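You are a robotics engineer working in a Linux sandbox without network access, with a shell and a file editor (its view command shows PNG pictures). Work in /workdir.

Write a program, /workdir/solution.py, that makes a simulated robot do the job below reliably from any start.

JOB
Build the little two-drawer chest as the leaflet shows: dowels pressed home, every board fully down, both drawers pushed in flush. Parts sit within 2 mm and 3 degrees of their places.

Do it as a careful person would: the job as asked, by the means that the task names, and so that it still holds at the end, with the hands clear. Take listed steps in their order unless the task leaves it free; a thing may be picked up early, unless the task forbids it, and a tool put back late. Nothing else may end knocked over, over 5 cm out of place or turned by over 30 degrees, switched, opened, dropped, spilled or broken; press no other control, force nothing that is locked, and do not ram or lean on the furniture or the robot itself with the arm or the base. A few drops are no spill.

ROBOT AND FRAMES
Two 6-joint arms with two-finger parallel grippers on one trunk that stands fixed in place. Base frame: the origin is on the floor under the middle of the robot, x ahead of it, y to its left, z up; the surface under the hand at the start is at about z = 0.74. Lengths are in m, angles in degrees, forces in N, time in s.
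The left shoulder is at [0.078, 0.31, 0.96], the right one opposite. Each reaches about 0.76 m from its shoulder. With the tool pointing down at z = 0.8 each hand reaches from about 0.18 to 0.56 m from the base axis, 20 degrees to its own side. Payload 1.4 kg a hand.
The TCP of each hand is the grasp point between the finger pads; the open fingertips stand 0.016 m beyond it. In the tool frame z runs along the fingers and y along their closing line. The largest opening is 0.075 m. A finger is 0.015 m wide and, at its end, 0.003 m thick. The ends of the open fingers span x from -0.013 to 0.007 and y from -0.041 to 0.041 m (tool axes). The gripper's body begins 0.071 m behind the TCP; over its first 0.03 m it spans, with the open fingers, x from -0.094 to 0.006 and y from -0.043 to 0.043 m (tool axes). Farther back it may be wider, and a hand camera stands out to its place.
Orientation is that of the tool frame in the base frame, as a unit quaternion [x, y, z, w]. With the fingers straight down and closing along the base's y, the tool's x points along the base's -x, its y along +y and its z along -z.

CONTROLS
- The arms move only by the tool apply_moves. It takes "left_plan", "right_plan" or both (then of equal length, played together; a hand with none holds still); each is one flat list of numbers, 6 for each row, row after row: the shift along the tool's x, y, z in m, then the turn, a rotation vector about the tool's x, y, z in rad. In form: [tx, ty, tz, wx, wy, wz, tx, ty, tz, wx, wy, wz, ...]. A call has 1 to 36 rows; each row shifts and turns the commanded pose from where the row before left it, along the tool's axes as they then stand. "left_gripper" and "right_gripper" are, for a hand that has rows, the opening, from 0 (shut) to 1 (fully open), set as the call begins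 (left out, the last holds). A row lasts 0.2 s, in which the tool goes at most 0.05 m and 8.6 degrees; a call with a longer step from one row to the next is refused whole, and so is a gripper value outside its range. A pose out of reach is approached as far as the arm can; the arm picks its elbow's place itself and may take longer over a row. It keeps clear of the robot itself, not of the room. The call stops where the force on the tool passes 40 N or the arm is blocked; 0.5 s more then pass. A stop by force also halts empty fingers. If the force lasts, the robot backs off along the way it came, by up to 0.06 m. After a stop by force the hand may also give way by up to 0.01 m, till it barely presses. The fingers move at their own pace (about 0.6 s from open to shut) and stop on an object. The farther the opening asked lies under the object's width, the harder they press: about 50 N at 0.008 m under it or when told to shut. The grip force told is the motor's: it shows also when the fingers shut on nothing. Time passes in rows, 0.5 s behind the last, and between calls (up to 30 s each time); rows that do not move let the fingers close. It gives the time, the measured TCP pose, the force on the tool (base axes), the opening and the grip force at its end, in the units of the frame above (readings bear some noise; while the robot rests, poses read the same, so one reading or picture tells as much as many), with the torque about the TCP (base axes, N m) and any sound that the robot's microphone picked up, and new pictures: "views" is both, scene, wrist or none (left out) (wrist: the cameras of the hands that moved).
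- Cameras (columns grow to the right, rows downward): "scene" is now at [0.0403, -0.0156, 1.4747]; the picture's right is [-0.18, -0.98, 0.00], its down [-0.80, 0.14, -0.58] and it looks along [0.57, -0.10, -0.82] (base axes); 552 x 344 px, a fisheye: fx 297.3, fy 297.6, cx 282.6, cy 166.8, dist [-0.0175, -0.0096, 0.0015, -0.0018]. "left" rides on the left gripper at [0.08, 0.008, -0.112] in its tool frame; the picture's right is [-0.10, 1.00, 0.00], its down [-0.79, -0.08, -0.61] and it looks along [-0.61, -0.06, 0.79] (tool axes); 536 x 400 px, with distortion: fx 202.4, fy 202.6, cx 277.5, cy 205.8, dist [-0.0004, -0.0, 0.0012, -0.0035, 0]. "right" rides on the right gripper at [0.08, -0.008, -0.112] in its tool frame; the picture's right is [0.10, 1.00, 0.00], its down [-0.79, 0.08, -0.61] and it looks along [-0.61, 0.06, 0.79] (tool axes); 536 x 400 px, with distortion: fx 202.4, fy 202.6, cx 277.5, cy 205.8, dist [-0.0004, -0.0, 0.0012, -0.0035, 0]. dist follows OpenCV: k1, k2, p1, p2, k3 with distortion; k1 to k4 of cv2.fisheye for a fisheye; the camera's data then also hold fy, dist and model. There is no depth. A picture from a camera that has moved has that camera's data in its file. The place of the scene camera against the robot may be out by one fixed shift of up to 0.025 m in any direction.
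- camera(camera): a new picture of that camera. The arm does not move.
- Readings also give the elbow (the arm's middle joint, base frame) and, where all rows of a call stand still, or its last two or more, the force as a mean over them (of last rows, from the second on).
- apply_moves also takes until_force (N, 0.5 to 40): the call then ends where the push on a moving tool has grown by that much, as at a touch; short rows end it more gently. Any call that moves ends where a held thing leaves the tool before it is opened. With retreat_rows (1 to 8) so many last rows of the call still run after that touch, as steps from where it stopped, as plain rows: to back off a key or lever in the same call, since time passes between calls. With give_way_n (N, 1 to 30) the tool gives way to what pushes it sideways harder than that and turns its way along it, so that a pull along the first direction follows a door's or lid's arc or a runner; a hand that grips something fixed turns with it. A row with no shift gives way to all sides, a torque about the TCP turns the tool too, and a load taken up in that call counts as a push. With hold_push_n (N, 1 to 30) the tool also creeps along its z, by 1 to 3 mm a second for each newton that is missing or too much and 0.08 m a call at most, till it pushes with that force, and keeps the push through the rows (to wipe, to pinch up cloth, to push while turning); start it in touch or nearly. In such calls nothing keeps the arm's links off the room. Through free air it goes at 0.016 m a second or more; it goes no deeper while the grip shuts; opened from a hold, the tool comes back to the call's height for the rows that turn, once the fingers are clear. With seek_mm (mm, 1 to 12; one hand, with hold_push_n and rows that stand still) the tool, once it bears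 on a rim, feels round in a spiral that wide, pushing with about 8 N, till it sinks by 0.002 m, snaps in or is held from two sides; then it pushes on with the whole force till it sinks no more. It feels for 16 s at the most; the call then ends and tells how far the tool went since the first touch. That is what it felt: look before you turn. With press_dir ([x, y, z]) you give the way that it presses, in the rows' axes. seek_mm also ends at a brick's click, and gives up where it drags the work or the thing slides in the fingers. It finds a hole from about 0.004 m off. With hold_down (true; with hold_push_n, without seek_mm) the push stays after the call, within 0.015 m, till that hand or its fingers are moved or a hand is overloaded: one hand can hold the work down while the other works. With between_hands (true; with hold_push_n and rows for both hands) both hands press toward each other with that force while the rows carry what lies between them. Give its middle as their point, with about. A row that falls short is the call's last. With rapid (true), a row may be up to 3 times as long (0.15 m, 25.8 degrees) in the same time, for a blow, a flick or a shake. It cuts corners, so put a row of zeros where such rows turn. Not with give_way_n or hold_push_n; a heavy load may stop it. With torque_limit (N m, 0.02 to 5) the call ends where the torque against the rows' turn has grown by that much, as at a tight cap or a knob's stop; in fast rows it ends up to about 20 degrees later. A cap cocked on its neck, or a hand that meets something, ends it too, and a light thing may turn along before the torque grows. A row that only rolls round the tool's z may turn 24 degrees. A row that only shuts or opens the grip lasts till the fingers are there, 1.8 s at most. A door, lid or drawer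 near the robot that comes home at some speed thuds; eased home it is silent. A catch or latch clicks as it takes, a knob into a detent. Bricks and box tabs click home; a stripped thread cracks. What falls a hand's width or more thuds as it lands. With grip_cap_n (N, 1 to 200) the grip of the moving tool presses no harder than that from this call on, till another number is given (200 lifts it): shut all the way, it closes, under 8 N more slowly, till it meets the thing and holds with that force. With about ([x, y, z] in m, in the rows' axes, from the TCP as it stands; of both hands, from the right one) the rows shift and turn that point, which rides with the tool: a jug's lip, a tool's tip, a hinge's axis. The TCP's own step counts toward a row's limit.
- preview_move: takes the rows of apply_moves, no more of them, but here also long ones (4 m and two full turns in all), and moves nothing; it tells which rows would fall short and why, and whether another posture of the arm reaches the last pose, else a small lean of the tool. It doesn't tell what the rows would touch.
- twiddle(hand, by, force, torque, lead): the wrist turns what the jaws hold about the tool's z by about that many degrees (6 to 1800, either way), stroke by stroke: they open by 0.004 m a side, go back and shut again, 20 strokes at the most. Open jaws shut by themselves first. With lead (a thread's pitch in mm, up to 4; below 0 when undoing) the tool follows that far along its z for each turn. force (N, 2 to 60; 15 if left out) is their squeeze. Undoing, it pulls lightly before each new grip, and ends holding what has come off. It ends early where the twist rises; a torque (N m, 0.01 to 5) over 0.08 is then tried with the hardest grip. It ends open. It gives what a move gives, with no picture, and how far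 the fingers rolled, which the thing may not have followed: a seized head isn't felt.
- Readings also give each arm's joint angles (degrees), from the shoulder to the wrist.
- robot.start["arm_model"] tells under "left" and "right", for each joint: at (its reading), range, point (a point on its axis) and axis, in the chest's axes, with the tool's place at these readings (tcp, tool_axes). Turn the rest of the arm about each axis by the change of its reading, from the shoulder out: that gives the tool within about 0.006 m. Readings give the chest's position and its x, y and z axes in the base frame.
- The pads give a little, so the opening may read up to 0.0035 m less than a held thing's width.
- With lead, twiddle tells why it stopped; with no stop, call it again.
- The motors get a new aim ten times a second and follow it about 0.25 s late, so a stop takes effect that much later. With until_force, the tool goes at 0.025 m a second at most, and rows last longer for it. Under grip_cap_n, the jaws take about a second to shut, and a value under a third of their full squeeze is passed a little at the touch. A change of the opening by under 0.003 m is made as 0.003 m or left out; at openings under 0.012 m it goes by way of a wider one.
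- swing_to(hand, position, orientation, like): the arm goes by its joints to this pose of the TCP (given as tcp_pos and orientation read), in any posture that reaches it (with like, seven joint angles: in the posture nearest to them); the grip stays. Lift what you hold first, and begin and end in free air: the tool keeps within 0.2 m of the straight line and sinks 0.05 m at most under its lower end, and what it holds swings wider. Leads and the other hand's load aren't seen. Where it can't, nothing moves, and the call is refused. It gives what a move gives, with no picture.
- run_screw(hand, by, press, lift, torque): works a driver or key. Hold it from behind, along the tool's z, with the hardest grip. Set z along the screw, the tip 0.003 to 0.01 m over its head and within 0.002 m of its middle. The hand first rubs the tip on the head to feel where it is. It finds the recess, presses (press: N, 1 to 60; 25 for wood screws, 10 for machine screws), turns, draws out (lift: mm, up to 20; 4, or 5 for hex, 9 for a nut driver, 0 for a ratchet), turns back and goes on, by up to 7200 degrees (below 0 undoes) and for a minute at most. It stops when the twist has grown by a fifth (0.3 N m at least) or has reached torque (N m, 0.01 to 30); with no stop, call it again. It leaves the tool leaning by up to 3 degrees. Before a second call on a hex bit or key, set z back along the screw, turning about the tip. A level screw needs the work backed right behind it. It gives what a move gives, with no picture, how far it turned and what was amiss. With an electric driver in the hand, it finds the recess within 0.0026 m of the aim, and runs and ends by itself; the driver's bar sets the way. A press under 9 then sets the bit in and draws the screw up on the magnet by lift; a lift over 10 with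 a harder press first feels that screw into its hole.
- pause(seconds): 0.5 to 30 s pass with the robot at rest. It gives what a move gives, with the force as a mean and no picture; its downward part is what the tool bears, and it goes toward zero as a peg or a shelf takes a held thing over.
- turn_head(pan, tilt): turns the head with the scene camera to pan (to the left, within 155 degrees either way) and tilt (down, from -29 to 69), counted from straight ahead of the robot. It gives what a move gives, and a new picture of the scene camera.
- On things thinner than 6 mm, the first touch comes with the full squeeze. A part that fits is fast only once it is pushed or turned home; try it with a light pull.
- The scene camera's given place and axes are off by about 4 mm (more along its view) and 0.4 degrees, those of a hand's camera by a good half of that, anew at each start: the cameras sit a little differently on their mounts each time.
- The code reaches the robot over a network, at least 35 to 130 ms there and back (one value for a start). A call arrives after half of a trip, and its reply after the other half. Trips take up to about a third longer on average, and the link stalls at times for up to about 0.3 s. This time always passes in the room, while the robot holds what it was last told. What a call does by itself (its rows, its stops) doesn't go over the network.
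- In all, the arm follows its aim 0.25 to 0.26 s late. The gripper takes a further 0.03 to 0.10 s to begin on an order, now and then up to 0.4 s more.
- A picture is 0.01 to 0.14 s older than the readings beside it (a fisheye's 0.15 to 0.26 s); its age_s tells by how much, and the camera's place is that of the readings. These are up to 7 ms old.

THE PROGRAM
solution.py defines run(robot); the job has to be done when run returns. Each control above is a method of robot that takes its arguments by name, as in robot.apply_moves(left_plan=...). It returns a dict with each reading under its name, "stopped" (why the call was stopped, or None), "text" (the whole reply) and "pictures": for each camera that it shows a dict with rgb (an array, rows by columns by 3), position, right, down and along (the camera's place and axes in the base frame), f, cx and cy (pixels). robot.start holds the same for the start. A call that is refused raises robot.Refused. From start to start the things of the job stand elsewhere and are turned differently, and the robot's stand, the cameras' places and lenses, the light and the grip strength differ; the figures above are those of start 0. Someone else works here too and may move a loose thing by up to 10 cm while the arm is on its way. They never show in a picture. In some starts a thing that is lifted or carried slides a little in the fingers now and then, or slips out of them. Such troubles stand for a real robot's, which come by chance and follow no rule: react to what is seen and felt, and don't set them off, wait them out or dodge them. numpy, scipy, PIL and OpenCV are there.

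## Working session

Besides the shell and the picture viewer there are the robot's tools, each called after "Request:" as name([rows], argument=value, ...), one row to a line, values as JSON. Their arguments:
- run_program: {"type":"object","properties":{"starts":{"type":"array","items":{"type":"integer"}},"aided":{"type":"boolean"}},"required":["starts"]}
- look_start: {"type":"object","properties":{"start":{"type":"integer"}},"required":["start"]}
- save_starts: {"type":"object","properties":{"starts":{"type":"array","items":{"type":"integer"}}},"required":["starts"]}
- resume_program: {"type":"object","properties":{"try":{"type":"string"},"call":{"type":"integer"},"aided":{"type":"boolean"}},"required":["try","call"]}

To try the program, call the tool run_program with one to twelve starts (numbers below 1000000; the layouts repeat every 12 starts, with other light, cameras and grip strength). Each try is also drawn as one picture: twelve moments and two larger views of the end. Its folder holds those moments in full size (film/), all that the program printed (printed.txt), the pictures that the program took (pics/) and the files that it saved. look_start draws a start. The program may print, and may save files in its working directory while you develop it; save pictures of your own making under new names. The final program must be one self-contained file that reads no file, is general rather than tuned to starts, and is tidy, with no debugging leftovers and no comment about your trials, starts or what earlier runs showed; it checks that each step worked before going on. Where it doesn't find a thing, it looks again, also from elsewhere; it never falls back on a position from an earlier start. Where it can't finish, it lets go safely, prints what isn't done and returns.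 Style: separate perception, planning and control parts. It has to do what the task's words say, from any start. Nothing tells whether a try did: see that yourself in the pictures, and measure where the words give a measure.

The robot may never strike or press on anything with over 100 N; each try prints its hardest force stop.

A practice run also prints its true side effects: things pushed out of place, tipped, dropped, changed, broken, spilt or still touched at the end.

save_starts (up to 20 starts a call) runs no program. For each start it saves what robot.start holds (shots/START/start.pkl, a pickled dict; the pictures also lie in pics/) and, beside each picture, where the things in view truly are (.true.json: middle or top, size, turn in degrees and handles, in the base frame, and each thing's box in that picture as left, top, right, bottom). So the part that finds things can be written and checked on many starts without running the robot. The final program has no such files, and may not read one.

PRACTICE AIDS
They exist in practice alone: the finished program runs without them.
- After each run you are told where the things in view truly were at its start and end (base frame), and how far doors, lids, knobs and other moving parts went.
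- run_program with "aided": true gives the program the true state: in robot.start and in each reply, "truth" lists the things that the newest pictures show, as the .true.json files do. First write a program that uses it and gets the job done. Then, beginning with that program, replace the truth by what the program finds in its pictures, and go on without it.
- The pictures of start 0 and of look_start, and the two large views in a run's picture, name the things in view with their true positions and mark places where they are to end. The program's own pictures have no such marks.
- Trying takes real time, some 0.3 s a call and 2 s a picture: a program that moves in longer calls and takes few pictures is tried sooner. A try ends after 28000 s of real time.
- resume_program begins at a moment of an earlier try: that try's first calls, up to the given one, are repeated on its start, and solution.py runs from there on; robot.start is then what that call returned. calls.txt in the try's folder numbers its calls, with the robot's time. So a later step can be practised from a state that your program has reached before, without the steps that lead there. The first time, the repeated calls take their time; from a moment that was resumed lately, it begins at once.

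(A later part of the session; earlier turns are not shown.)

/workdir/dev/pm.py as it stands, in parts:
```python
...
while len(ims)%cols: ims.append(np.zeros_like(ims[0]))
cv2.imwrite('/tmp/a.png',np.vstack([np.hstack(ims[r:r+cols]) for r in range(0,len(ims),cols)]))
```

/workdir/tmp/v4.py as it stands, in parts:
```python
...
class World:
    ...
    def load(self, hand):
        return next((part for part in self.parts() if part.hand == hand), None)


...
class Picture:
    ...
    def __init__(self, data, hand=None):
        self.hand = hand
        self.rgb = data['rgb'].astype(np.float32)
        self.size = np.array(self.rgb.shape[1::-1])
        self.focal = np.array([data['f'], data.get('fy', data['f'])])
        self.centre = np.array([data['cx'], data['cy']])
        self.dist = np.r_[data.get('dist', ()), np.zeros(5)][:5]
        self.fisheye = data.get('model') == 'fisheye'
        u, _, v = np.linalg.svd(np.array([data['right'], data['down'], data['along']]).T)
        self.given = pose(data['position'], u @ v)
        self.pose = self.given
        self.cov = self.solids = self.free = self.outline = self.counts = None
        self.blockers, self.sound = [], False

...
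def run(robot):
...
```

```bash
cd /workdir && cat src/m_carcass.py src/z_job.py src/zz_run.py
```

```text
# ======================================================================================
# The job: partition, sides, back and top
# ======================================================================================

# Places on the chest are given in its frame.
BACK_PLACES = [pose((0.057, 0, PLINTH_TOP * MM), rot_z(turn * DEG)) for turn in (-90, 90)]
TOP_PLACE = pose((0, 0, (PLINTH_TOP + 75) * MM))
BACK_FEET = np.array([[-0.1245, 0, 0], [0.1245, 0, 0]])
SEATED = spread(0.5, 0.5, 2, 0.6, 1, 0.25)
FAR_SIDE = {'left': -1, 'right': 1}
# Where each board can be pressed down, in its own frame.
UPRIGHT_SPOTS = [(x, 0, 0.075) for x in (-0.02, 0.008)]
BACK_SPOTS = [(x, 0, 0.073) for x in (-0.07, 0.07)]
TOP_SPOTS = [(-0.006, y, 0.015) for y in (-0.11, 0, 0.11)]


def slanted(place, hand, slide=-8.5, far=(5, 4), near=(7, 17)):
    """A pose of the back at the top of the grooves; unless told otherwise, the one from which a hand feeds it in.

    In millimetres: how far it has slid toward the end that is far from the hand, and how far
    the foot of each end is behind its groove and above the sides.
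    """
    side = FAR_SIDE[hand]
    (x, z), (twist, tip) = np.add(far, near) / 2, side * np.subtract(far, near) / 249
    return pose(place[:3, 3] + np.array([x, side * slide, 75 + z]) * MM, rot_z(-twist) @ rot_x(tip) @ place[:3, :3])


class Righting:
    """Sets a fallen upright on its foot again."""

    def __init__(self, bench):
        self.bench, self.rig, self.plan = bench, bench.rig, bench.plan

    def advance(self, part, stages):
        """Does the next thing toward the upright standing on one of some stages."""
        if part.hand:
            return self.put_down(part, stages)
        choice = self.plan.salvage(part)
        try:
            return self.pick_up(part, choice) if choice else self.shove(part)
        finally:
            part.lost = not part.hand

    def pick_up(self, part, choice):
        hand, way = choice.hand, -(part.pose @ choice.tool)[:3, 2]
        self.rig.go(hand, shifted(part.pose @ choice.tool, 0.06 * way), choice.opening)
        self.rig.look(hand)
        for gap in (0.035, 0.015):
            self.bench.line_up(hand, lambda: part.pose @ choice.tool, gap, way=way)
        self.rig.glide(hand, part.pose @ choice.tool, 0.004)
        self.rig.settle(hand, part.pose @ choice.tool, within=0.001, tries=2, way=0 * UP)
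        self.rig.look(hand)
        width = self.bench.grip(hand, 0.008, 0.015, 0.02, 0.025)
        part.hand, part.grip = hand, inverse(drawn_in(inverse(part.pose) @ self.rig.tool(hand), width))
        self.bench.lift(part)
        self.bench.check_hold(part, spread(3, 3, 3, 5, 5, 5))

    def shove(self, part):
        """Pushes on one end, but not against anything that holds it back."""
        stroke = self.plan.shove(part)
        if not stroke:
            raise Trouble(f'no hand can get at the fallen {part.name}')
        hand, way = stroke.hand, unit((stroke.end - stroke.tool)[:3, 3])
        self.rig.go(hand, raised(stroke.tool, 0.04), 0.0)
        self.bench.line_up(hand, lambda: stroke.tool, 0.015, within=0.0015)
        for tool in np.linspace(stroke.tool, stroke.end, 6):
            self.rig.glide(hand, tool, 0.005)
            if (tool - self.rig.tool(hand))[:3, 3] @ way > 0.008:
                break
        self.rig.relax(hand)
        self.rig.glide(hand, shifted(self.rig.tool(hand), 0.04 * UP - 0.01 * way))
        part.pose = shifted(part.pose, (tool - stroke.tool)[:3, 3])

    def put_down(self, part, stages):
        """Stands the held upright on a stage; if the hand cannot turn it so far, the other one takes it first."""
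        tools = [(stage @ inverse(part.grip), 0) for stage in self.plan.vacant(part, stages)]
        choice = self.plan.choose(part.hand, Grips(0.03, tools), [np.eye(4)])
        if choice.score > -2.5:
            self.bench.set_down(part, choice.tool @ part.grip)
        else:
            self.bench.pass_on(part, *self.plan.second_grip(part))


class Carcass:
    """Puts up the boards of the chest."""

    def __init__(self, bench):
        self.bench, self.survey, self.rig, self.world, self.plan = bench, bench.survey, bench.rig, bench.world, bench.plan
        self.chest, self.onward, self.righting = self.world.chest, None, Righting(bench)

    def stand(self, upright):
        """Stands the partition or a side on its two dowels."""
        place = pose(np.array([0, UPRIGHTS[upright.name][2], PLINTH_TOP]) * MM)
        stages = [self.world.top.pose @ pose((-0.01, y, 0.015), rot_z(turn * DEG))
                  for y in (-0.06, -0.03, 0, 0.03, 0.06) for turn in range(-135, 136, 15)]
        if upright.fallen:
            return self.righting.advance(upright, stages)
        if not upright.hand and not upright.base:
            self.bench.fetch(upright, UPRIGHT_GRIPS, [self.chest.pose @ raised(place, 0.012)], stages=stages)
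        if upright.hand:
            self.mount(upright, place, 0.019)
        return self.approve(upright, place, UPRIGHT_SPOTS)

    def fit_back(self):
        """Slides the back down the grooves of the sides."""
        back = self.world.back
        if not back.hand and not back.base:
            self.take_back(back)
        if back.hand and self.onward and back.hand != self.onward.hand:
            self.bench.pass_on(back, self.onward, self.plan.rendezvous(back, self.onward))
        if back.hand:
            self.thread(back, max(BACK_PLACES, key=lambda place: self.plan.ease(
                back.hand, self.back_way(place, back.hand) @ inverse(back.grip), 0.01).sum()))
        self.approve(back, max(BACK_PLACES, key=lambda place: place[:3, 0] @ back.pose[:3, 0]), BACK_SPOTS, 0.07)

    def back_way(self, place, hand):
        return self.chest.pose @ np.array([raised(slanted(place, hand), -0.012), place])

    def take_back(self, back):
        """Takes up the back with the hand that is to fit it, or with the other one, which is to pass it on."""
        direct = best_of([self.plan.choose(hand, BACK_GRIPS, [back.pose, *self.back_way(place, hand)], [back])
                          for place in BACK_PLACES for hand in HANDS])
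        first, last = self.plan.relay('left', back, BACK_GRIPS, self.back_way(BACK_PLACES[0], 'right'))
        if last and first.score / 3 + last.score - 0.5 > direct.score:
            self.onward = last
            self.bench.take(back, first)
        elif direct:
            self.onward = None
            self.bench.take(back, direct)
        else:
            raise Trouble('no hand can bring the back to its place')

    def lower(self, part, place, height, step):
        """Aims a held part at a height over its place, and tells how much higher it has stayed."""
        self.rig.glide(part.hand, self.chest.pose @ raised(place, height) @ inverse(part.grip), step)
        return part.pose[2, 3] - place[2, 3] - height

    def thread(self, back, place):
        """Feeds the held back into the grooves and lowers it; if that fails, lifts it out again."""
        hand = back.hand
        self.bench.bring(back, self.chest.pose @ raised(slanted(place, hand), 0.012))
        self.survey.watch(back, [self.chest.pose @ place])
        self.bench.check_hold(back)
        try:
            self.feed_in(back, place)
            for height in (0.045, 0.025, 0.008):
                if self.lower(back, place, height, 0.004) > 0.006:
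                    raise Trouble('the back does not slide down its grooves')
            self.rig.press(hand, 8)
        except Trouble:
            self.rig.relax(hand)
            self.bench.lift(back)
            raise
        self.leave(back, place, 0.075)

    def feed_in(self, back, place):
        """Sweeps the back's far end along its side until it slips into the groove, then the near end over the other one."""
        hand, side = back.hand, FAR_SIDE[back.hand]
        near, far = sorted(BACK_FEET, key=lambda foot: side * apply(place, foot)[1])

        def sweep(offsets, foot, force=(0, 0, 0), step=0.003):
            self.rig.glide(hand, self.chest.pose @ slanted(place, hand, *offsets) @ inverse(back.grip), step,
                           force=self.chest.pose[:3, :3] @ force, point=apply(back.grip, foot))
            return side * apply(inverse(self.chest.pose), back.pose[:3, 3])[1]

        self.bench.hover(back, self.chest, slanted(place, hand), far, within=0.001)
        sweep((-8.5, (5, -9), (7, 4)), far)
        sweep((-3, (5, -9), (7, 4)), far, (0, side * 0.7, 0))
        if not any(sweep((slide, (-2, -9), (7, 4)), far, (-1, 0, 0), 0.001) > -0.0022 for slide in (-2, -2, -2)):
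            raise Trouble('the back has not found the first groove')
        self.rig.relax(hand)
        sweep((0.5, (0, -10), (5, 4)), near)
        sweep((1, (0, -14), (5, -1.5)), near, (0, side * 0.7, 0))
        for behind in (-3, -3, 3):
            sweep((0.5, (0, -15), (behind, -2)), near, (0.4 * behind, 0, 0), 0.001)
            sweep((0, (0, -16), (0, -5)), near)
            if apply(back.pose, near)[2] < place[2, 3] + 0.0715:
                break
        self.rig.relax(hand)
        self.lower(back, place, 0.06, 0.003)
        self.chest.stir(1)
        self.bench.check_hold(back)
        if apply(back.pose, BACK_FEET)[:, 2].max() > place[2, 3] + 0.07:
            raise Trouble('the back has not found its grooves')

    def cap(self):
        """Puts the top on the six pins."""
        top = self.world.top
        if not top.hand and not top.base:
            self.bench.fetch(top, TOP_GRIPS, [self.chest.pose @ raised(TOP_PLACE, height) for height in (0.012, 0)])
        if top.hand:
            self.mount(top, TOP_PLACE, 0.0097)
        self.approve(top, TOP_PLACE, TOP_SPOTS)

    def mount(self, part, place, pegs):
        """Lowers a held board onto pegs that stand out so far, and presses it down."""
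        hand = part.hand
        self.bench.bring(part, self.chest.pose @ raised(place, pegs + 0.02), self.chest.pose @ raised(place, pegs))
        self.survey.watch(part, [self.chest.pose @ place])
        for _ in range(3):
            self.bench.hover(part, self.chest, raised(place, pegs + 0.0025))
            self.lower(part, place, pegs - 0.005, 0.002)
            self.rub(part, place, pegs - 0.0042)
            if self.lower(part, place, pegs - 0.0085, 0.002) < 0.004:
                self.rig.press(hand, 12)
                return self.leave(part, place, pegs)
            self.rig.relax(hand)
            self.rig.rise(hand, 0.008)
            self.chest.stir(0.7)
            self.bench.check_hold(part)
        raise Trouble(f'the {part.name} has not found its pegs')

    def rub(self, part, place, sunk):
        """Moves a board that rests on its pegs round a small circle until it has sunk to a height; this rights pegs that lean."""
        for turn in np.arange(0, 481, 60) * DEG:
            height = (part.pose - self.chest.pose @ place)[2, 3]
            if height < sunk:
                break
            self.lower(part, shifted(place, 0.0025 * rot_z(turn)[:, 0]), height - 0.0002, 0.002)

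    def leave(self, part, place, guided):
        """Lets go of a board that is guided over so long a way to its place, and looks at it."""
        hand = part.hand
        self.rig.relax(hand)
        self.rig.release(hand, self.rig.arms[hand].width + 0.012)
        part.base, part.pose = self.chest, self.chest.pose @ raised(place, np.clip(part.pose[2, 3] - place[2, 3], 0, guided))
        part.doubt(SEATED)
        self.rig.rise(hand, 0.04)
        self.rig.look(hand)

    def misfit(self, part, place):
        """Measures how far a mounted board is from being fully down; infinite if it is beside its place."""
        self.survey.inspect(part)
        corners = part.shell(1.0)
        off = apply(inverse(self.chest.pose) @ part.pose, corners) - apply(place, corners)
        return off[:, 2].max() if np.abs(off[:, :2]).max() < 0.004 else np.inf

    def approve(self, part, place, spots, guided=0.007):
        """Counts a mounted board as part of the chest once it is fully down, and presses on it where it is high.

        If that does not help, it is to be taken up again.
        """
        for attempt in range(6):
            misfit = self.misfit(part, place)
            if misfit < 0.0016 + 0.0001 * attempt:
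                return self.chest.join(part, place)
            if attempt in (1, 2, 3) and misfit < guided:
                self.bench.push_down(max(apply(part.pose, spots), key=lambda spot: spot[2]), 25)
                part.pose = self.chest.pose @ place
                part.doubt(SEATED)
        part.base = None
        raise Trouble(f'the {part.name} is not fully down')


# ======================================================================================
# The job as a whole
# ======================================================================================

# Where the work board's middle is wanted, ahead of the robot; after the longest pull it still lies safely on the table.
DOWEL_DISTANCE, CARCASS_DISTANCE, LONGEST_PULL = 0.405, 0.35, 0.18


class Job:
    def __init__(self, robot):
        self.world = World()
        self.rig = Rig(robot, self.world)
        self.survey = Survey(self.rig)
        self.bench = Bench(self.survey)
        self.dowelling, self.carcass, self.drawers = Dowelling(self.bench), Carcass(self.bench), Drawers(self.bench)
        self.origin = None

    def persist(self, step, done, setbacks=6, rounds=12):
        """Repeats a step until it is done, and sets things straight after each trouble."""
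        in_a_row = 0
        for _ in range(rounds):
            if done():
                return
            try:
                if in_a_row == 2 and not any(map(self.world.load, HANDS)):
                    self.survey.check_board()
                if self.world.lost():
                    self.survey.relocate()
                for part in self.world.parts():
                    if part.hand and part.errand is not None:
                        self.bench.deliver(part)
                step()
                in_a_row = 0
            except MISHAPS as trouble:
                setbacks, in_a_row = setbacks - 1, in_a_row + 1
                if setbacks < 0:
                    raise
                print('Trying again:', str(trouble).split(';')[0])
                self.recover()
        if not done():
            raise Trouble('the step makes no headway')

    def recover(self):
        """Frees the hands, the empty ones first, and finds out what has become of their loads."""
        if self.rig.onlooker:
            with contextlib.suppress(*MISHAPS):
                self.rig.park(self.rig.onlooker)
        for hand in sorted(HANDS, key=lambda hand: bool(self.world.load(hand))):
            arm, load = self.rig.arms[hand], self.world.load(hand)
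            if load and arm.width < 0.001:
                self.write_off(load)
            with contextlib.suppress(*MISHAPS):
                self.rig.relax(hand)
                if not self.world.load(hand) and arm.gripping:
                    self.rig.set_fingers(hand, arm.width + 0.01)
                cramped = self.rig.plan.space(hand).clearance(self.rig.tool(hand), arm.width) < 0.01
                if cramped and hand in self.world.spare_hands():
                    self.rig.glide(hand, self.rig.plan.withdrawal(hand))

    def write_off(self, load):
        """Notes that a part has fallen from the fingers."""
        load.hand = load.errand = None
        if load in self.world.dowels:
            self.world.dowels.remove(load)
        else:
            load.rest(self.rig.plan.landing_level(load))
            load.lost = True

    def next_stop(self, goal, least):
        """The pose nearest to a goal to which holds that score enough can slide the work board; None if that is hardly a move."""
        here = self.rig.cal.board()
        distance = np.linalg.norm((goal - here)[:2, 3])
        for length in np.arange(distance, 0.014, -0.006):
            place = blend(here, goal, length / distance)
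            if all(self.rig.plan.handle(hand, inverse(here) @ place).score > least for hand in HANDS):
                return place
        return None

    def slide_board(self, goal, near):
        """Slides the work board toward a goal, with poor holds if the good ones do not bring it near, and tells if it is near."""
        for least in (-4, -12):
            self.persist(lambda: self.bench.slide_board(self.next_stop(goal, least)),
                         lambda: self.next_stop(goal, least) is None, 3, 6)
            if np.linalg.norm((goal - self.rig.cal.board())[:2, 3]) < near:
                return True
        return False

    def draw_board_near(self, distance, near=0.07):
        """Pulls the work board toward the robot as far as that can be done; the work is tried wherever it ends."""
        self.origin = self.rig.cal.board() if self.origin is None else self.origin
        try:
            self.slide_board(shifted(self.origin, [-np.clip(self.origin[0, 3] - distance, 0, LONGEST_PULL), 0, 0]), near)
        except MISHAPS:
            self.recover()

    def set_dowels(self):
        self.draw_board_near(DOWEL_DISTANCE)
        self.persist(self.dowelling.advance, lambda: not self.dowelling.empty, 24, 100)

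    def stand_uprights(self):
        self.draw_board_near(CARCASS_DISTANCE)
        for upright in self.world.uprights:
            self.persist(lambda: self.carcass.stand(upright), lambda: upright.home, 8, 24)

    def fit_back(self):
        self.draw_board_near(CARCASS_DISTANCE, 0.033)
        self.persist(self.carcass.fit_back, lambda: self.world.back.home)

    def put_top_on(self):
        self.persist(self.carcass.cap, lambda: self.world.top.home)

    def slide_drawers_in(self):
        self.persist(self.drawers.advance, lambda: not self.drawers.empty, 8, 30)
        for drawer in self.drawers.sunken:
            # The knobs are within reach only when the board is further off.
            self.put_board_back()
            self.persist(lambda: self.drawers.close(drawer), lambda: drawer.home, 8, 20)

    def put_board_back(self):
        if self.origin is not None and not self.slide_board(self.origin, 0.025):
            raise Trouble('the hands find no hold on the work board')

    def leave_safely(self):
        """Gives up on the lost parts, and puts down whatever the hands still hold."""
        for part in self.world.lost():
            part.lost = part.edges = False
        for hand in HANDS:
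            with contextlib.suppress(*MISHAPS):
                load = self.world.load(hand)
                if load in self.world.dowels:
                    self.dowelling.lay_out(load)
                elif load:
                    self.bench.set_down(load, load.taken_from)


def run(robot):
    job = Job(robot)
    steps = [('finding the parts', job.survey.begin), ('the dowels', job.set_dowels),
             ('the partition and the sides', job.stand_uprights), ('the back', job.fit_back),
             ('the top', job.put_top_on), ('the drawers', job.slide_drawers_in)]
    for index, (_, step) in enumerate(steps):
        try:
            step()
        except MISHAPS as trouble:
            print(f'Stopped: {trouble}.  Not done:', ', '.join(name for name, _ in steps[index:]))
            job.leave_safely()
            break
    try:
        job.put_board_back()
    except MISHAPS as trouble:
        print(f'Stopped: {trouble}.  Not done: putting the work board back')
    with contextlib.suppress(*MISHAPS):
        job.rig.park(*HANDS)
```

```bash
cd /workdir && for d in runs/059_*; do echo $d $(ls $d/pics | grep 'scene.png' | cut -d_ -f1 | sort -n | tr '\n' ' ') last $(ls $d/pics | cut -d_ -f1 | sort -n | tail -1); done; sed -n 1,200p src/j_survey.py
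```

```text
runs/059_start1032 000 002 last 1064
runs/059_start1033 000 002 last 1025
runs/059_start1034 000 002 096 104 112 195 273 636 708 last 1277
runs/059_start1035 000 002 last 985
runs/059_start1036 000 002 1012 last 1181
runs/059_start1037 000 002 855 last 1304
runs/059_start1038 000 002 1043 1049 1050 1056 1062 last 1147
runs/059_start1039 000 002 last 1023
runs/059_start1040 000 002 last 1125
runs/059_start1041 000 002 951 last 1052
runs/059_start1042 000 002 last 984
runs/059_start1043 000 002 last 1183


# ======================================================================================
# The job: finding the board and the loose parts
# ======================================================================================

BOARD_LEVEL = 0.749
DRAWER_AREA = (-0.185, 0.3, -0.37, 0.37)
DOWEL_AREA = (-0.2, 0.42, -0.42, 0.42)
OUT_OF_SIGHT = pose((0, 0, -1))
FALLING_ROOM = surface(np.array([-0.08, -0.06, 0.02]), np.array([0.08, 0.06, 0.06]), 0.03)
# Tool places (x, y toward the hand's side, z) and attitudes (swing, tilt, roll) for the first pictures.
FIRST_VIEWS = [(-0.03, 0.1, 0.2, 0, 15, 0), (0, 0.06, 0.17, 0, 25, 50), (-0.02, 0.12, 0.16, 0, 20, -50),
               (-0.05, 0.08, 0.15, 30, 25, 0), (-0.03, 0.12, 0.16, -25, 25, 0)]


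class Survey:
    """Finds out where the board, the hands and the loose parts are."""

    def __init__(self, rig):
        self.rig, self.world, self.cal, self.plan = rig, rig.world, rig.cal, rig.plan
        self.scene_error = np.zeros(3)

    def begin(self):
        self.rig.follow({hand: np.linspace(self.rig.arms[hand].q, parked(hand), 8)[1:] for hand in HANDS}, 0.04)
        picture, board = self.scene()
        self.cal.set_board(board, 15 * MM, 1.2 * DEG)
        self.add_drawers(picture)
        for hand in HANDS:
            self.calibrate(hand)
        self.scene_error = (board - self.cal.board())[:3, 3]

    def scene(self):
        """A scene picture that is fitted to the board, and the board's pose as this camera has it."""
        for pan, tilt in ((6, 55), (0, 50), (18, 58), (-10, 60)):
            picture = Picture(self.rig.call('turn_head', pan=pan, tilt=tilt)['pictures']['scene'])
            rough = find_board(picture, BOARD_LEVEL)
            if rough is not None:
                picture.pose, picture.cov = inverse(rough) @ picture.given, spread(15, 15, 15, 0.8, 0.8, 0.8)
                known = [part for part in self.world.parts() if not part.lost and not part.hand]
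                picture.blockers = [self.world.room]
                refine([picture], known, [], picture.blockers)
                if picture.sound:
                    board = picture.given @ inverse(picture.pose)
                    return picture, pose([*board[:2, 3], BOARD_LEVEL], rot_z(heading(board)))
        raise Trouble('the work board is not in sight')

    def check_board(self):
        """Makes sure by the scene camera that the work board lies where it is thought to."""
        self.rig.park(*HANDS)
        board = shifted(self.scene()[1], -self.scene_error)
        if np.linalg.norm((board - self.cal.board())[:2, 3]) > 0.02:
            self.shift_board(board, 10 * MM, DEG)

    def relocate(self):
        """Finds the parts that are no longer where they were: from near by, or else over the whole board."""
        self.rig.park(*HANDS)
        for part in self.world.lost():
            if part in self.world.uprights:
                self.find_upright(part)
            elif part not in self.world.drawers:
                self.look_for(part)
        self.rig.park(*HANDS)
        picture = self.scene()[0]
        self.world.drawers = [drawer for drawer in self.world.drawers if drawer not in self.world.lost()]
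        self.add_drawers(picture)
        for part in self.world.lost():
            if part in self.world.uprights or not self.recognise(picture, part, 0.5):
                raise Trouble(f'the {part.name} is nowhere to be seen')

    def find_upright(self, part):
        """Finds a lost upright, standing or fallen, from the scene camera and from three sides."""
        last, part.pose = part.pose, OUT_OF_SIGHT
        points = apply(pose(last[:3, 3] * [1, 1, 0], rot_z(heading(last))), FALLING_ROOM)
        try:
            self.rig.park(*HANDS)
            pictures = [self.scene()[0]]
            pictures[0].solids = Solids(self.world.parts())
            for _ in range(5):
                picture = self.look_at(points, np.ones(len(points)), 0.14, pictures) if len(pictures) < 4 else None
                pictures += [picture] if picture and picture.sound else []
        finally:
            part.pose = last
        place, share = pin_down(pictures, part, [self.world.room, *self.world.besides(part)])
        if share > 0.6:
            part.pose, part.lost, part.fallen, part.base = place, False, place[2, 2] < np.cos(7 * DEG), None
            part.doubt(spread(1, 1, 1, 1, 1, 1), place @ pose(part.middle()))

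    def look_for(self, part):
        """Looks from well above at the place that a lost part was taken from, and at the one where it was last."""
        for place in (part.taken_from, part.pose):
            part.pose, points = place, apply(place, part.shell(0.03))
            part.doubt(4 * RESTING)
            picture = self.look_at(points, np.ones(len(points)), floor=0.14)
            if not part.lost or picture and picture.sound and self.recognise(picture, part, 0.65):
                return

    def recognise(self, picture, part, share):
        """Tries a lost part in a picture at all places to which it may have gone or leant, and tells if it was found."""
        places = [shifted(part.pose, (x, y, 0)) for x, y in itertools.product(np.arange(-0.1, 0.11, 0.025), repeat=2)]
        places += [part.pose @ pose((x, 0, 0), rot_x(lean * DEG)) for x in (0, -0.015, 0.015) for lean in (-10, 10, -22, 22)]
        place = track_down(picture, part, self.world.besides(part), places, spread(10, 10, 3, 2, 2, 8), share)
        if place is not None:
            part.pose, part.lost = place, False
            part.doubt(spread(3, 3, 3, 1, 1, 2))
        return place is not None

    def shift_board(self, board, shift, turn):
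        """Notes that the work board has slid over the table to a new pose."""
        board = raised(board, (self.cal.board() - board)[2, 3])
        self.world.room.pose = inverse(board) @ self.cal.board() @ self.world.room.pose
        self.cal.set_board(board, shift, turn)
        self.rig.carry()

    def add_drawers(self, picture):
        masks = []
        for _ in range(4):
            picture.solids, picture.free = Solids(self.world.parts() + masks), None
            place = spot_drawer(picture, DRAWER_AREA) if len(self.world.drawers) < 2 else None
            if place is None:
                break
            drawer = make_drawer(place)
            drawer.doubt(spread(5, 5, 2, 1.5, 1.5, 4))
            (self.world.drawers if confirm(picture, drawer, self.world.parts()) else masks).append(drawer)
            drawer.rest(0)
            drawer.stir(2)

    def calibrate(self, hand):
        side = 1 if hand == 'left' else -1
        located, sound, offsets = False, 0, []
        for number, (x, y, z, swing, tilt, roll) in enumerate(FIRST_VIEWS * 2):
            if sound >= 3 and number >= len(FIRST_VIEWS):
                break
            place = np.array([x, side * y, z])
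            outward = unit((place - apply(inverse(self.cal.board()), SHOULDER[hand])) * [1, 1, 0])
            R = tool_axes(np.arctan2(outward[1], outward[0]) - side * swing * DEG, tilt * DEG, roll * DEG)
            tools = np.array([pose(place - back * outward, R) for back in np.arange(0, 0.25, 0.01)])
            reachable = joint_room(self.cal.joints(hand, tools)) > 3 * DEG
            if reachable.any():
                self.rig.travel(hand, tools[reachable.argmax()], FULL_OPENING)
                located = located or self.rig.take_bearings(hand, 0.72 - 0.03 * number)
                if located:
                    picture = self.rig.look(hand)[0][0]
                    sound += picture.sound
                    offsets.append(spot_fingers(picture, self.rig.arms[hand].width, self.cal.fingers[hand]))
        self.rig.park(hand)
        offsets = [offset for offset in offsets if offset is not None]
        if sound < 3 or not offsets:
            raise Trouble(f'the {hand} camera does not make out the board and the fingers')
        self.cal.fingers[hand] = self.cal.fingers[hand] @ step_pose(np.median(offsets, axis=0))

    def look_at(self, points, weights, floor=0.0, taken=()):
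        """Takes the picture that shows most of some weighted points, with the fingers over a floor; None if no hand can."""
        views = {hand: self.plan.view(hand, points, weights, floor, taken) for hand in self.world.spare_hands()}
        hand = max(views, key=lambda hand: views[hand][1])
        if views[hand][0] is None:
            return None
        self.rig.go(hand, views[hand][0])
        return self.rig.look(hand)[0][0]

    def watch(self, part, way):
        """Posts the free hand where its camera shows the chest and a held part on its way there."""
        hand = other(part.hand)
        tool = self.plan.vantage(hand, part, way)[0]
        if tool is not None:
            self.rig.travel(hand, tool)
            self.rig.onlooker = hand
        self.rig.look(part.hand)

    def inspect(self, part):
        """Measures how a part stands on the chest, and gives the picture."""
        for _ in range(3):
            views = {hand: self.plan.vantage(hand, part) for hand in HANDS}
            hand = min(HANDS, key=lambda hand: views[hand][1])
            if views[hand][0] is None:
                raise Trouble(f'no hand can look at the {part.name}')
            self.rig.go(hand, views[hand][0])
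            part.stir(0.5)
            pictures, seen = self.rig.look(hand)
            if part in seen:
                return pictures[0]
        part.base, part.lost = None, True
        raise Trouble(f'the {part.name} does not show on the chest')

    def under_top(self):
        """What a dowel can lie on if it has rolled under the loose top, and the area there."""
        top = self.world.top
        return self.plan.things([top]), np.repeat(top.pose[:2, 3], 2) + [-0.085, 0.085, -0.155, 0.155]

    def update_dowels(self, picture, area=DOWEL_AREA):
        """Strikes out the loose dowels that a picture does not show where it should, and enters the new ones."""
        if not picture.sound:
            return
        counts = picture.counts
        for dowel in self.world.loose_dowels():
            looked, found = counts.get(dowel, (0, 0))
            buried = Solids(self.world.besides(dowel)).distance(dowel.pose[None, :3, 3]).min() < 0.001
            if buried or looked >= 10 and found < 0.45 * looked:
                self.world.dowels.remove(dowel)
        picture.solids, picture.free = Solids(self.world.parts() + picture.blockers[1:]), None
```

```bash
cd /workdir && cat > dev/tl.py <<'E'
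import sys,glob,json,os,numpy as np,cv2
runs=sorted(glob.glob(f'/workdir/runs/{sys.argv[1]}*'))
W=1300;H=80
im=np.full((H*len(runs),W,3),255,np.uint8)
for k,r in enumerate(runs):
    cv2.line(im,(0,k*H),(W,k*H),(0,0,0),1); cv2.putText(im,r[-4:],(2,k*H+12),0,0.4,(0,0,0),1)
    for f in glob.glob(r+'/pics/*.json'):
        n,c=os.path.basename(f)[:-5].split('_')[:2]
        if c=='scene': continue
        d=json.load(open(f)); y=d['position'][1]
        cv2.circle(im,(int(n),int(k*H+H/2-y*70)),1,(255,0,0) if c=='left' else (0,0,255),-1)
for x in range(0,W,100): cv2.line(im,(x,0),(x,im.shape[0]),(200,200,200),1); cv2.putText(im,str(x),(x+2,im.shape[0]-3),0,0.4,(0,0,0),1)
cv2.imwrite('/tmp/a.png',im)
E
python3 dev/tl.py 059
```

```text
(no output)
```

View /tmp/a.png

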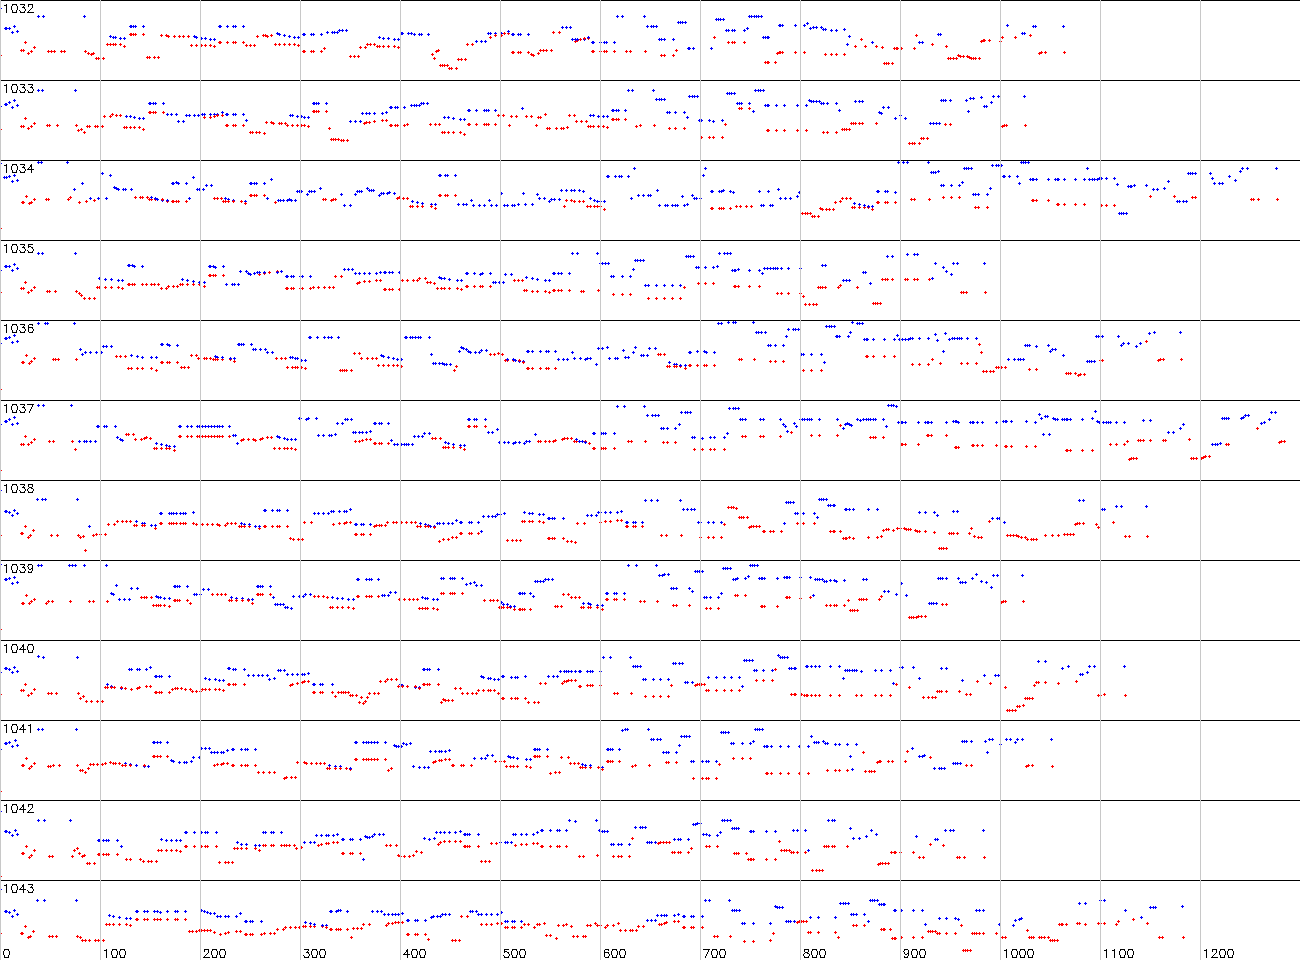

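```bash
cd /workdir && cat > dev/sheet.py <<'E'
import sys,glob,json,os,numpy as np,cv2
pre,cols,sc=sys.argv[1],int(sys.argv[2]),float(sys.argv[3]); ims=[]
for a in sys.argv[4:]:
    a,*c=a.split(':'); s,n=a.split('/'); cam={'l':'left','r':'right','s':'scene','x':''}[n[-1]]; n=int(n[:-1])
    fs=sorted((int(os.path.basename(f).split('_')[0]),f) for f in glob.glob(f'/workdir/runs/{pre}_start{s}/pics/*{cam}.png'))
    k,f=next(x for x in fs if x[0]>=n); im=cv2.imread(f)
    x,y,w,h=map(int,c[0].split(',')) if c else (0,0,536,300); im=im[y:y+h,x:x+w]
    im=cv2.resize(im,None,fx=sc,fy=sc,interpolation=cv2.INTER_AREA if sc<1 else cv2.INTER_CUBIC); cv2.putText(im,f'{s}/{k}{os.path.basename(f).split("_")[1][0]}',(5,im.shape[0]-6),0,0.5,(0,255,255),1); ims.append(im)
H=max(i.shape[0] for i in ims);W=max(i.shape[1] for i in ims)
ims=[cv2.copyMakeBorder(i,0,H-i.shape[0],0,W-i.shape[1],0) for i in ims]
while len(ims)%cols: ims.append(np.zeros_like(ims[0]))
cv2.imwrite('/tmp/a.png',np.vstack([np.hstack(ims[r:r+cols]) for r in range(0,len(ims),cols)]))
E
python3 dev/sheet.py 059 3 0.9 1032/652r 1033/655r 1034/930r 1035/610r 1036/738r 1037/655r 1038/660r 1039/665r 1040/645r 1041/658r 1042/610r 1043/738r
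```

```text
(no output)
```

View /tmp/a.png

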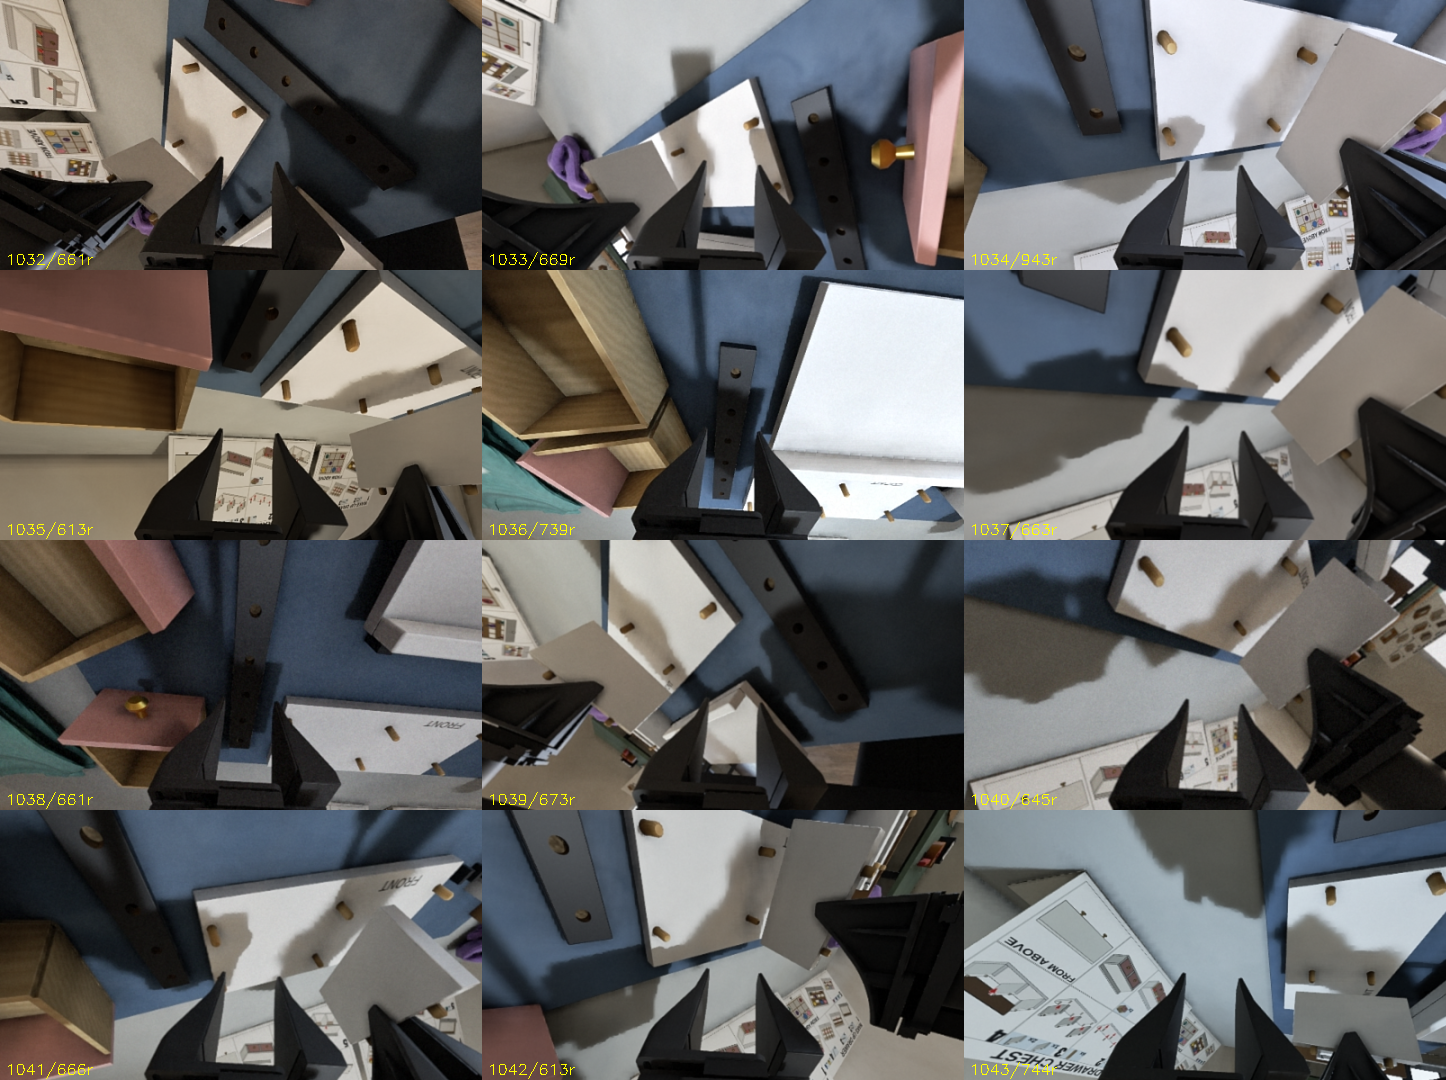

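```bash
cd /workdir && python3 dev/sheet.py 059 3 0.8 1032/655l 1033/662l 1034/936l 1035/606l 1036/765l 1037/656l 1038/688l 1039/666l 1040/638l 1041/659l 1042/606l 1043/737l
```

```text
(no output)
```

View /tmp/a.png

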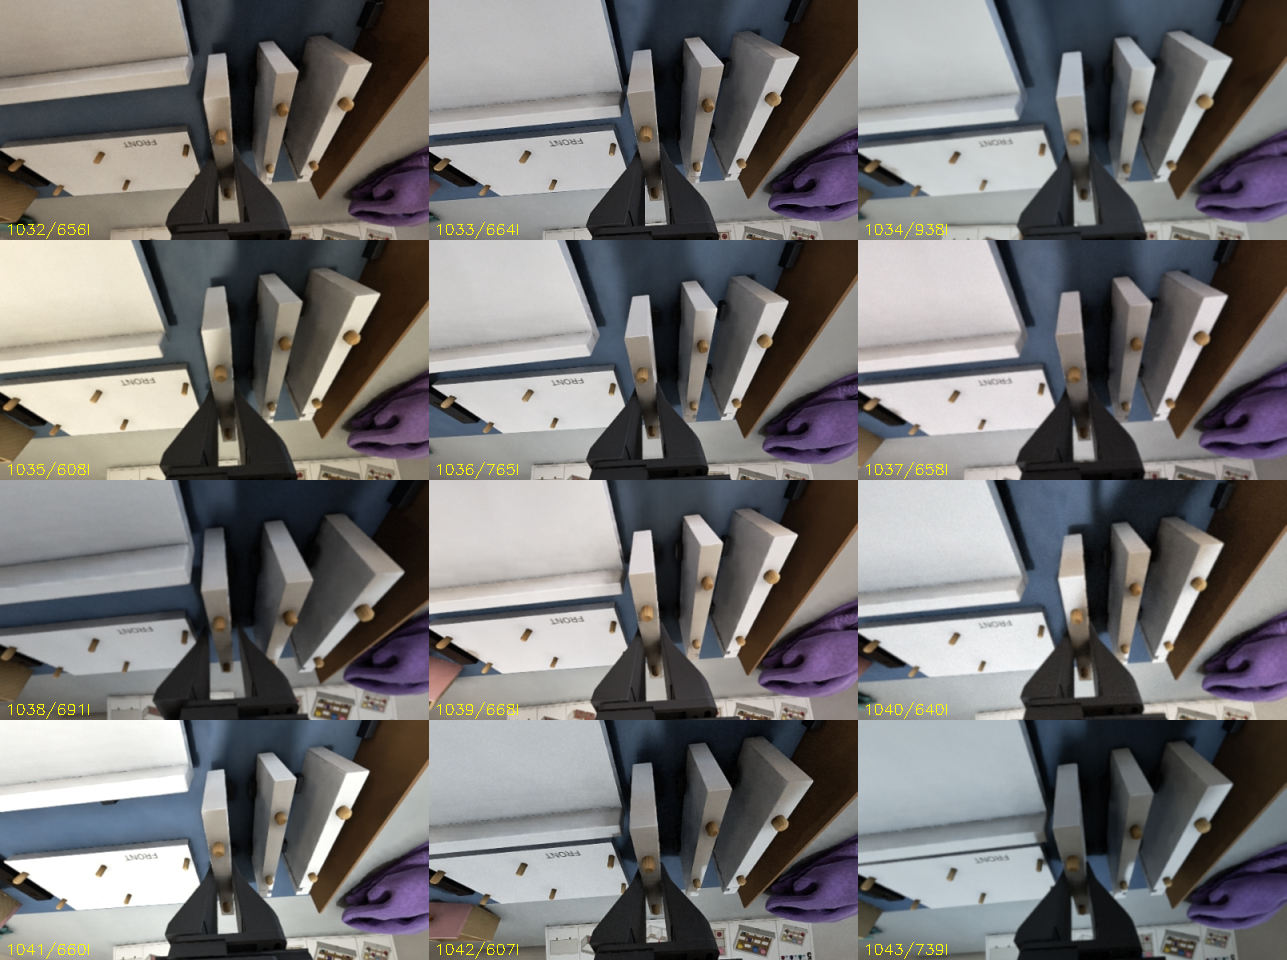

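```bash
cd /workdir && cat > /tmp/s2.py <<'E'
import sys,glob,os,subprocess
first={1032:656,1033:664,1034:938,1035:608,1036:765,1037:658,1038:691,1039:668,1040:640,1041:660,1042:607,1043:739}
args=[]
for s,k in first.items():
    ns=sorted(int(os.path.basename(f).split('_')[0]) for f in glob.glob(f'/workdir/runs/059_start{s}/pics/*left.png'))
    i=ns.index(k); args.append(f'{s}/{ns[i+int(sys.argv[1])]}l')
subprocess.run(['python3','dev/sheet.py','059','3','0.8']+args)
E
python3 /tmp/s2.py 1
```

```text
(no output)
```

View /tmp/a.png

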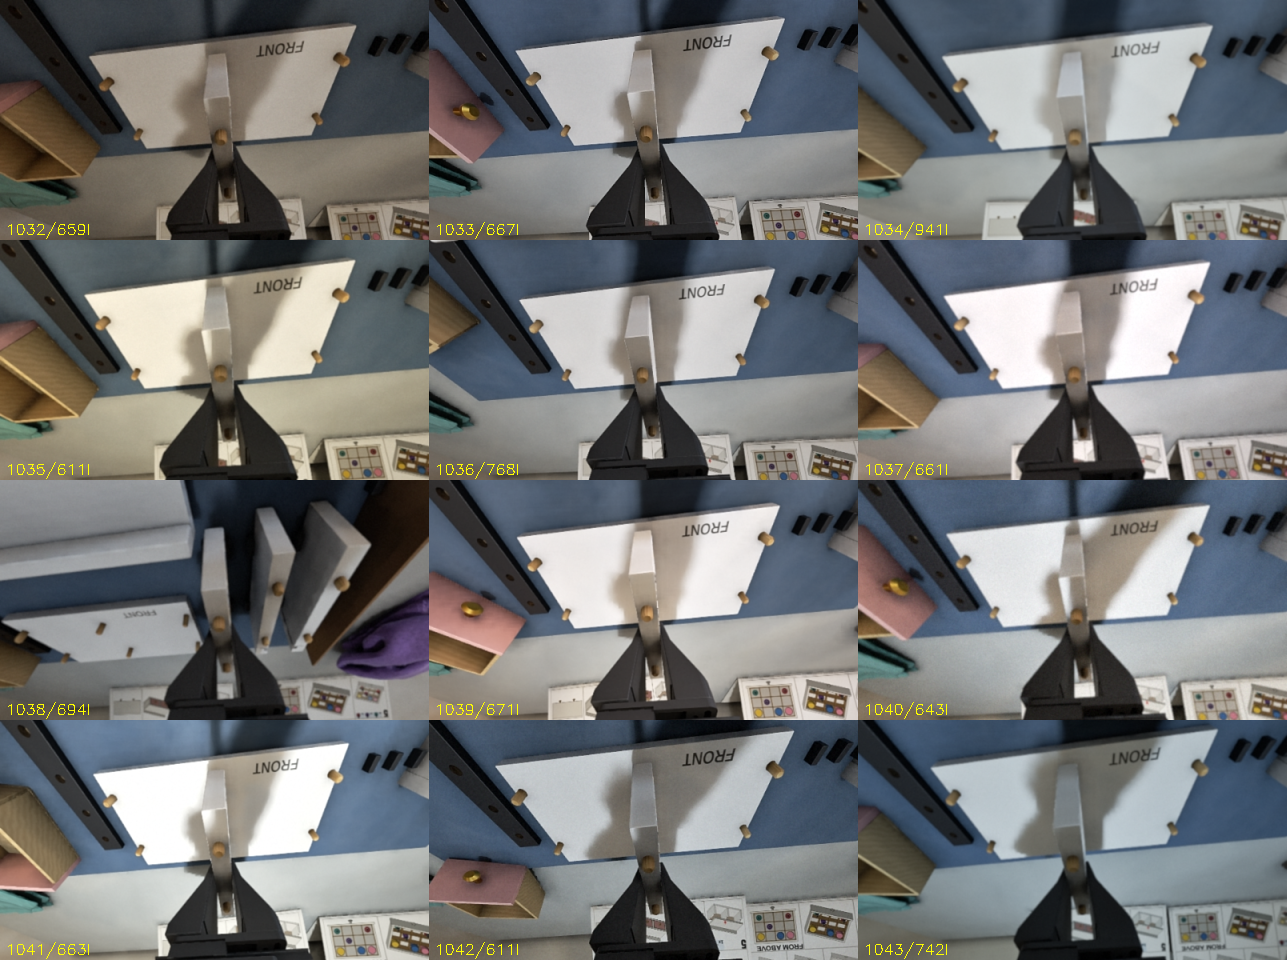

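```bash
cd /workdir && python3 dev/sheet.py 059 3 0.8 1032/790x 1033/785x 1034/1073x 1035/750x 1036/882x 1037/1036x 1038/862x 1039/810x 1040/818x 1041/787x 1042/756x 1043/905x
```

```text
(no output)
```

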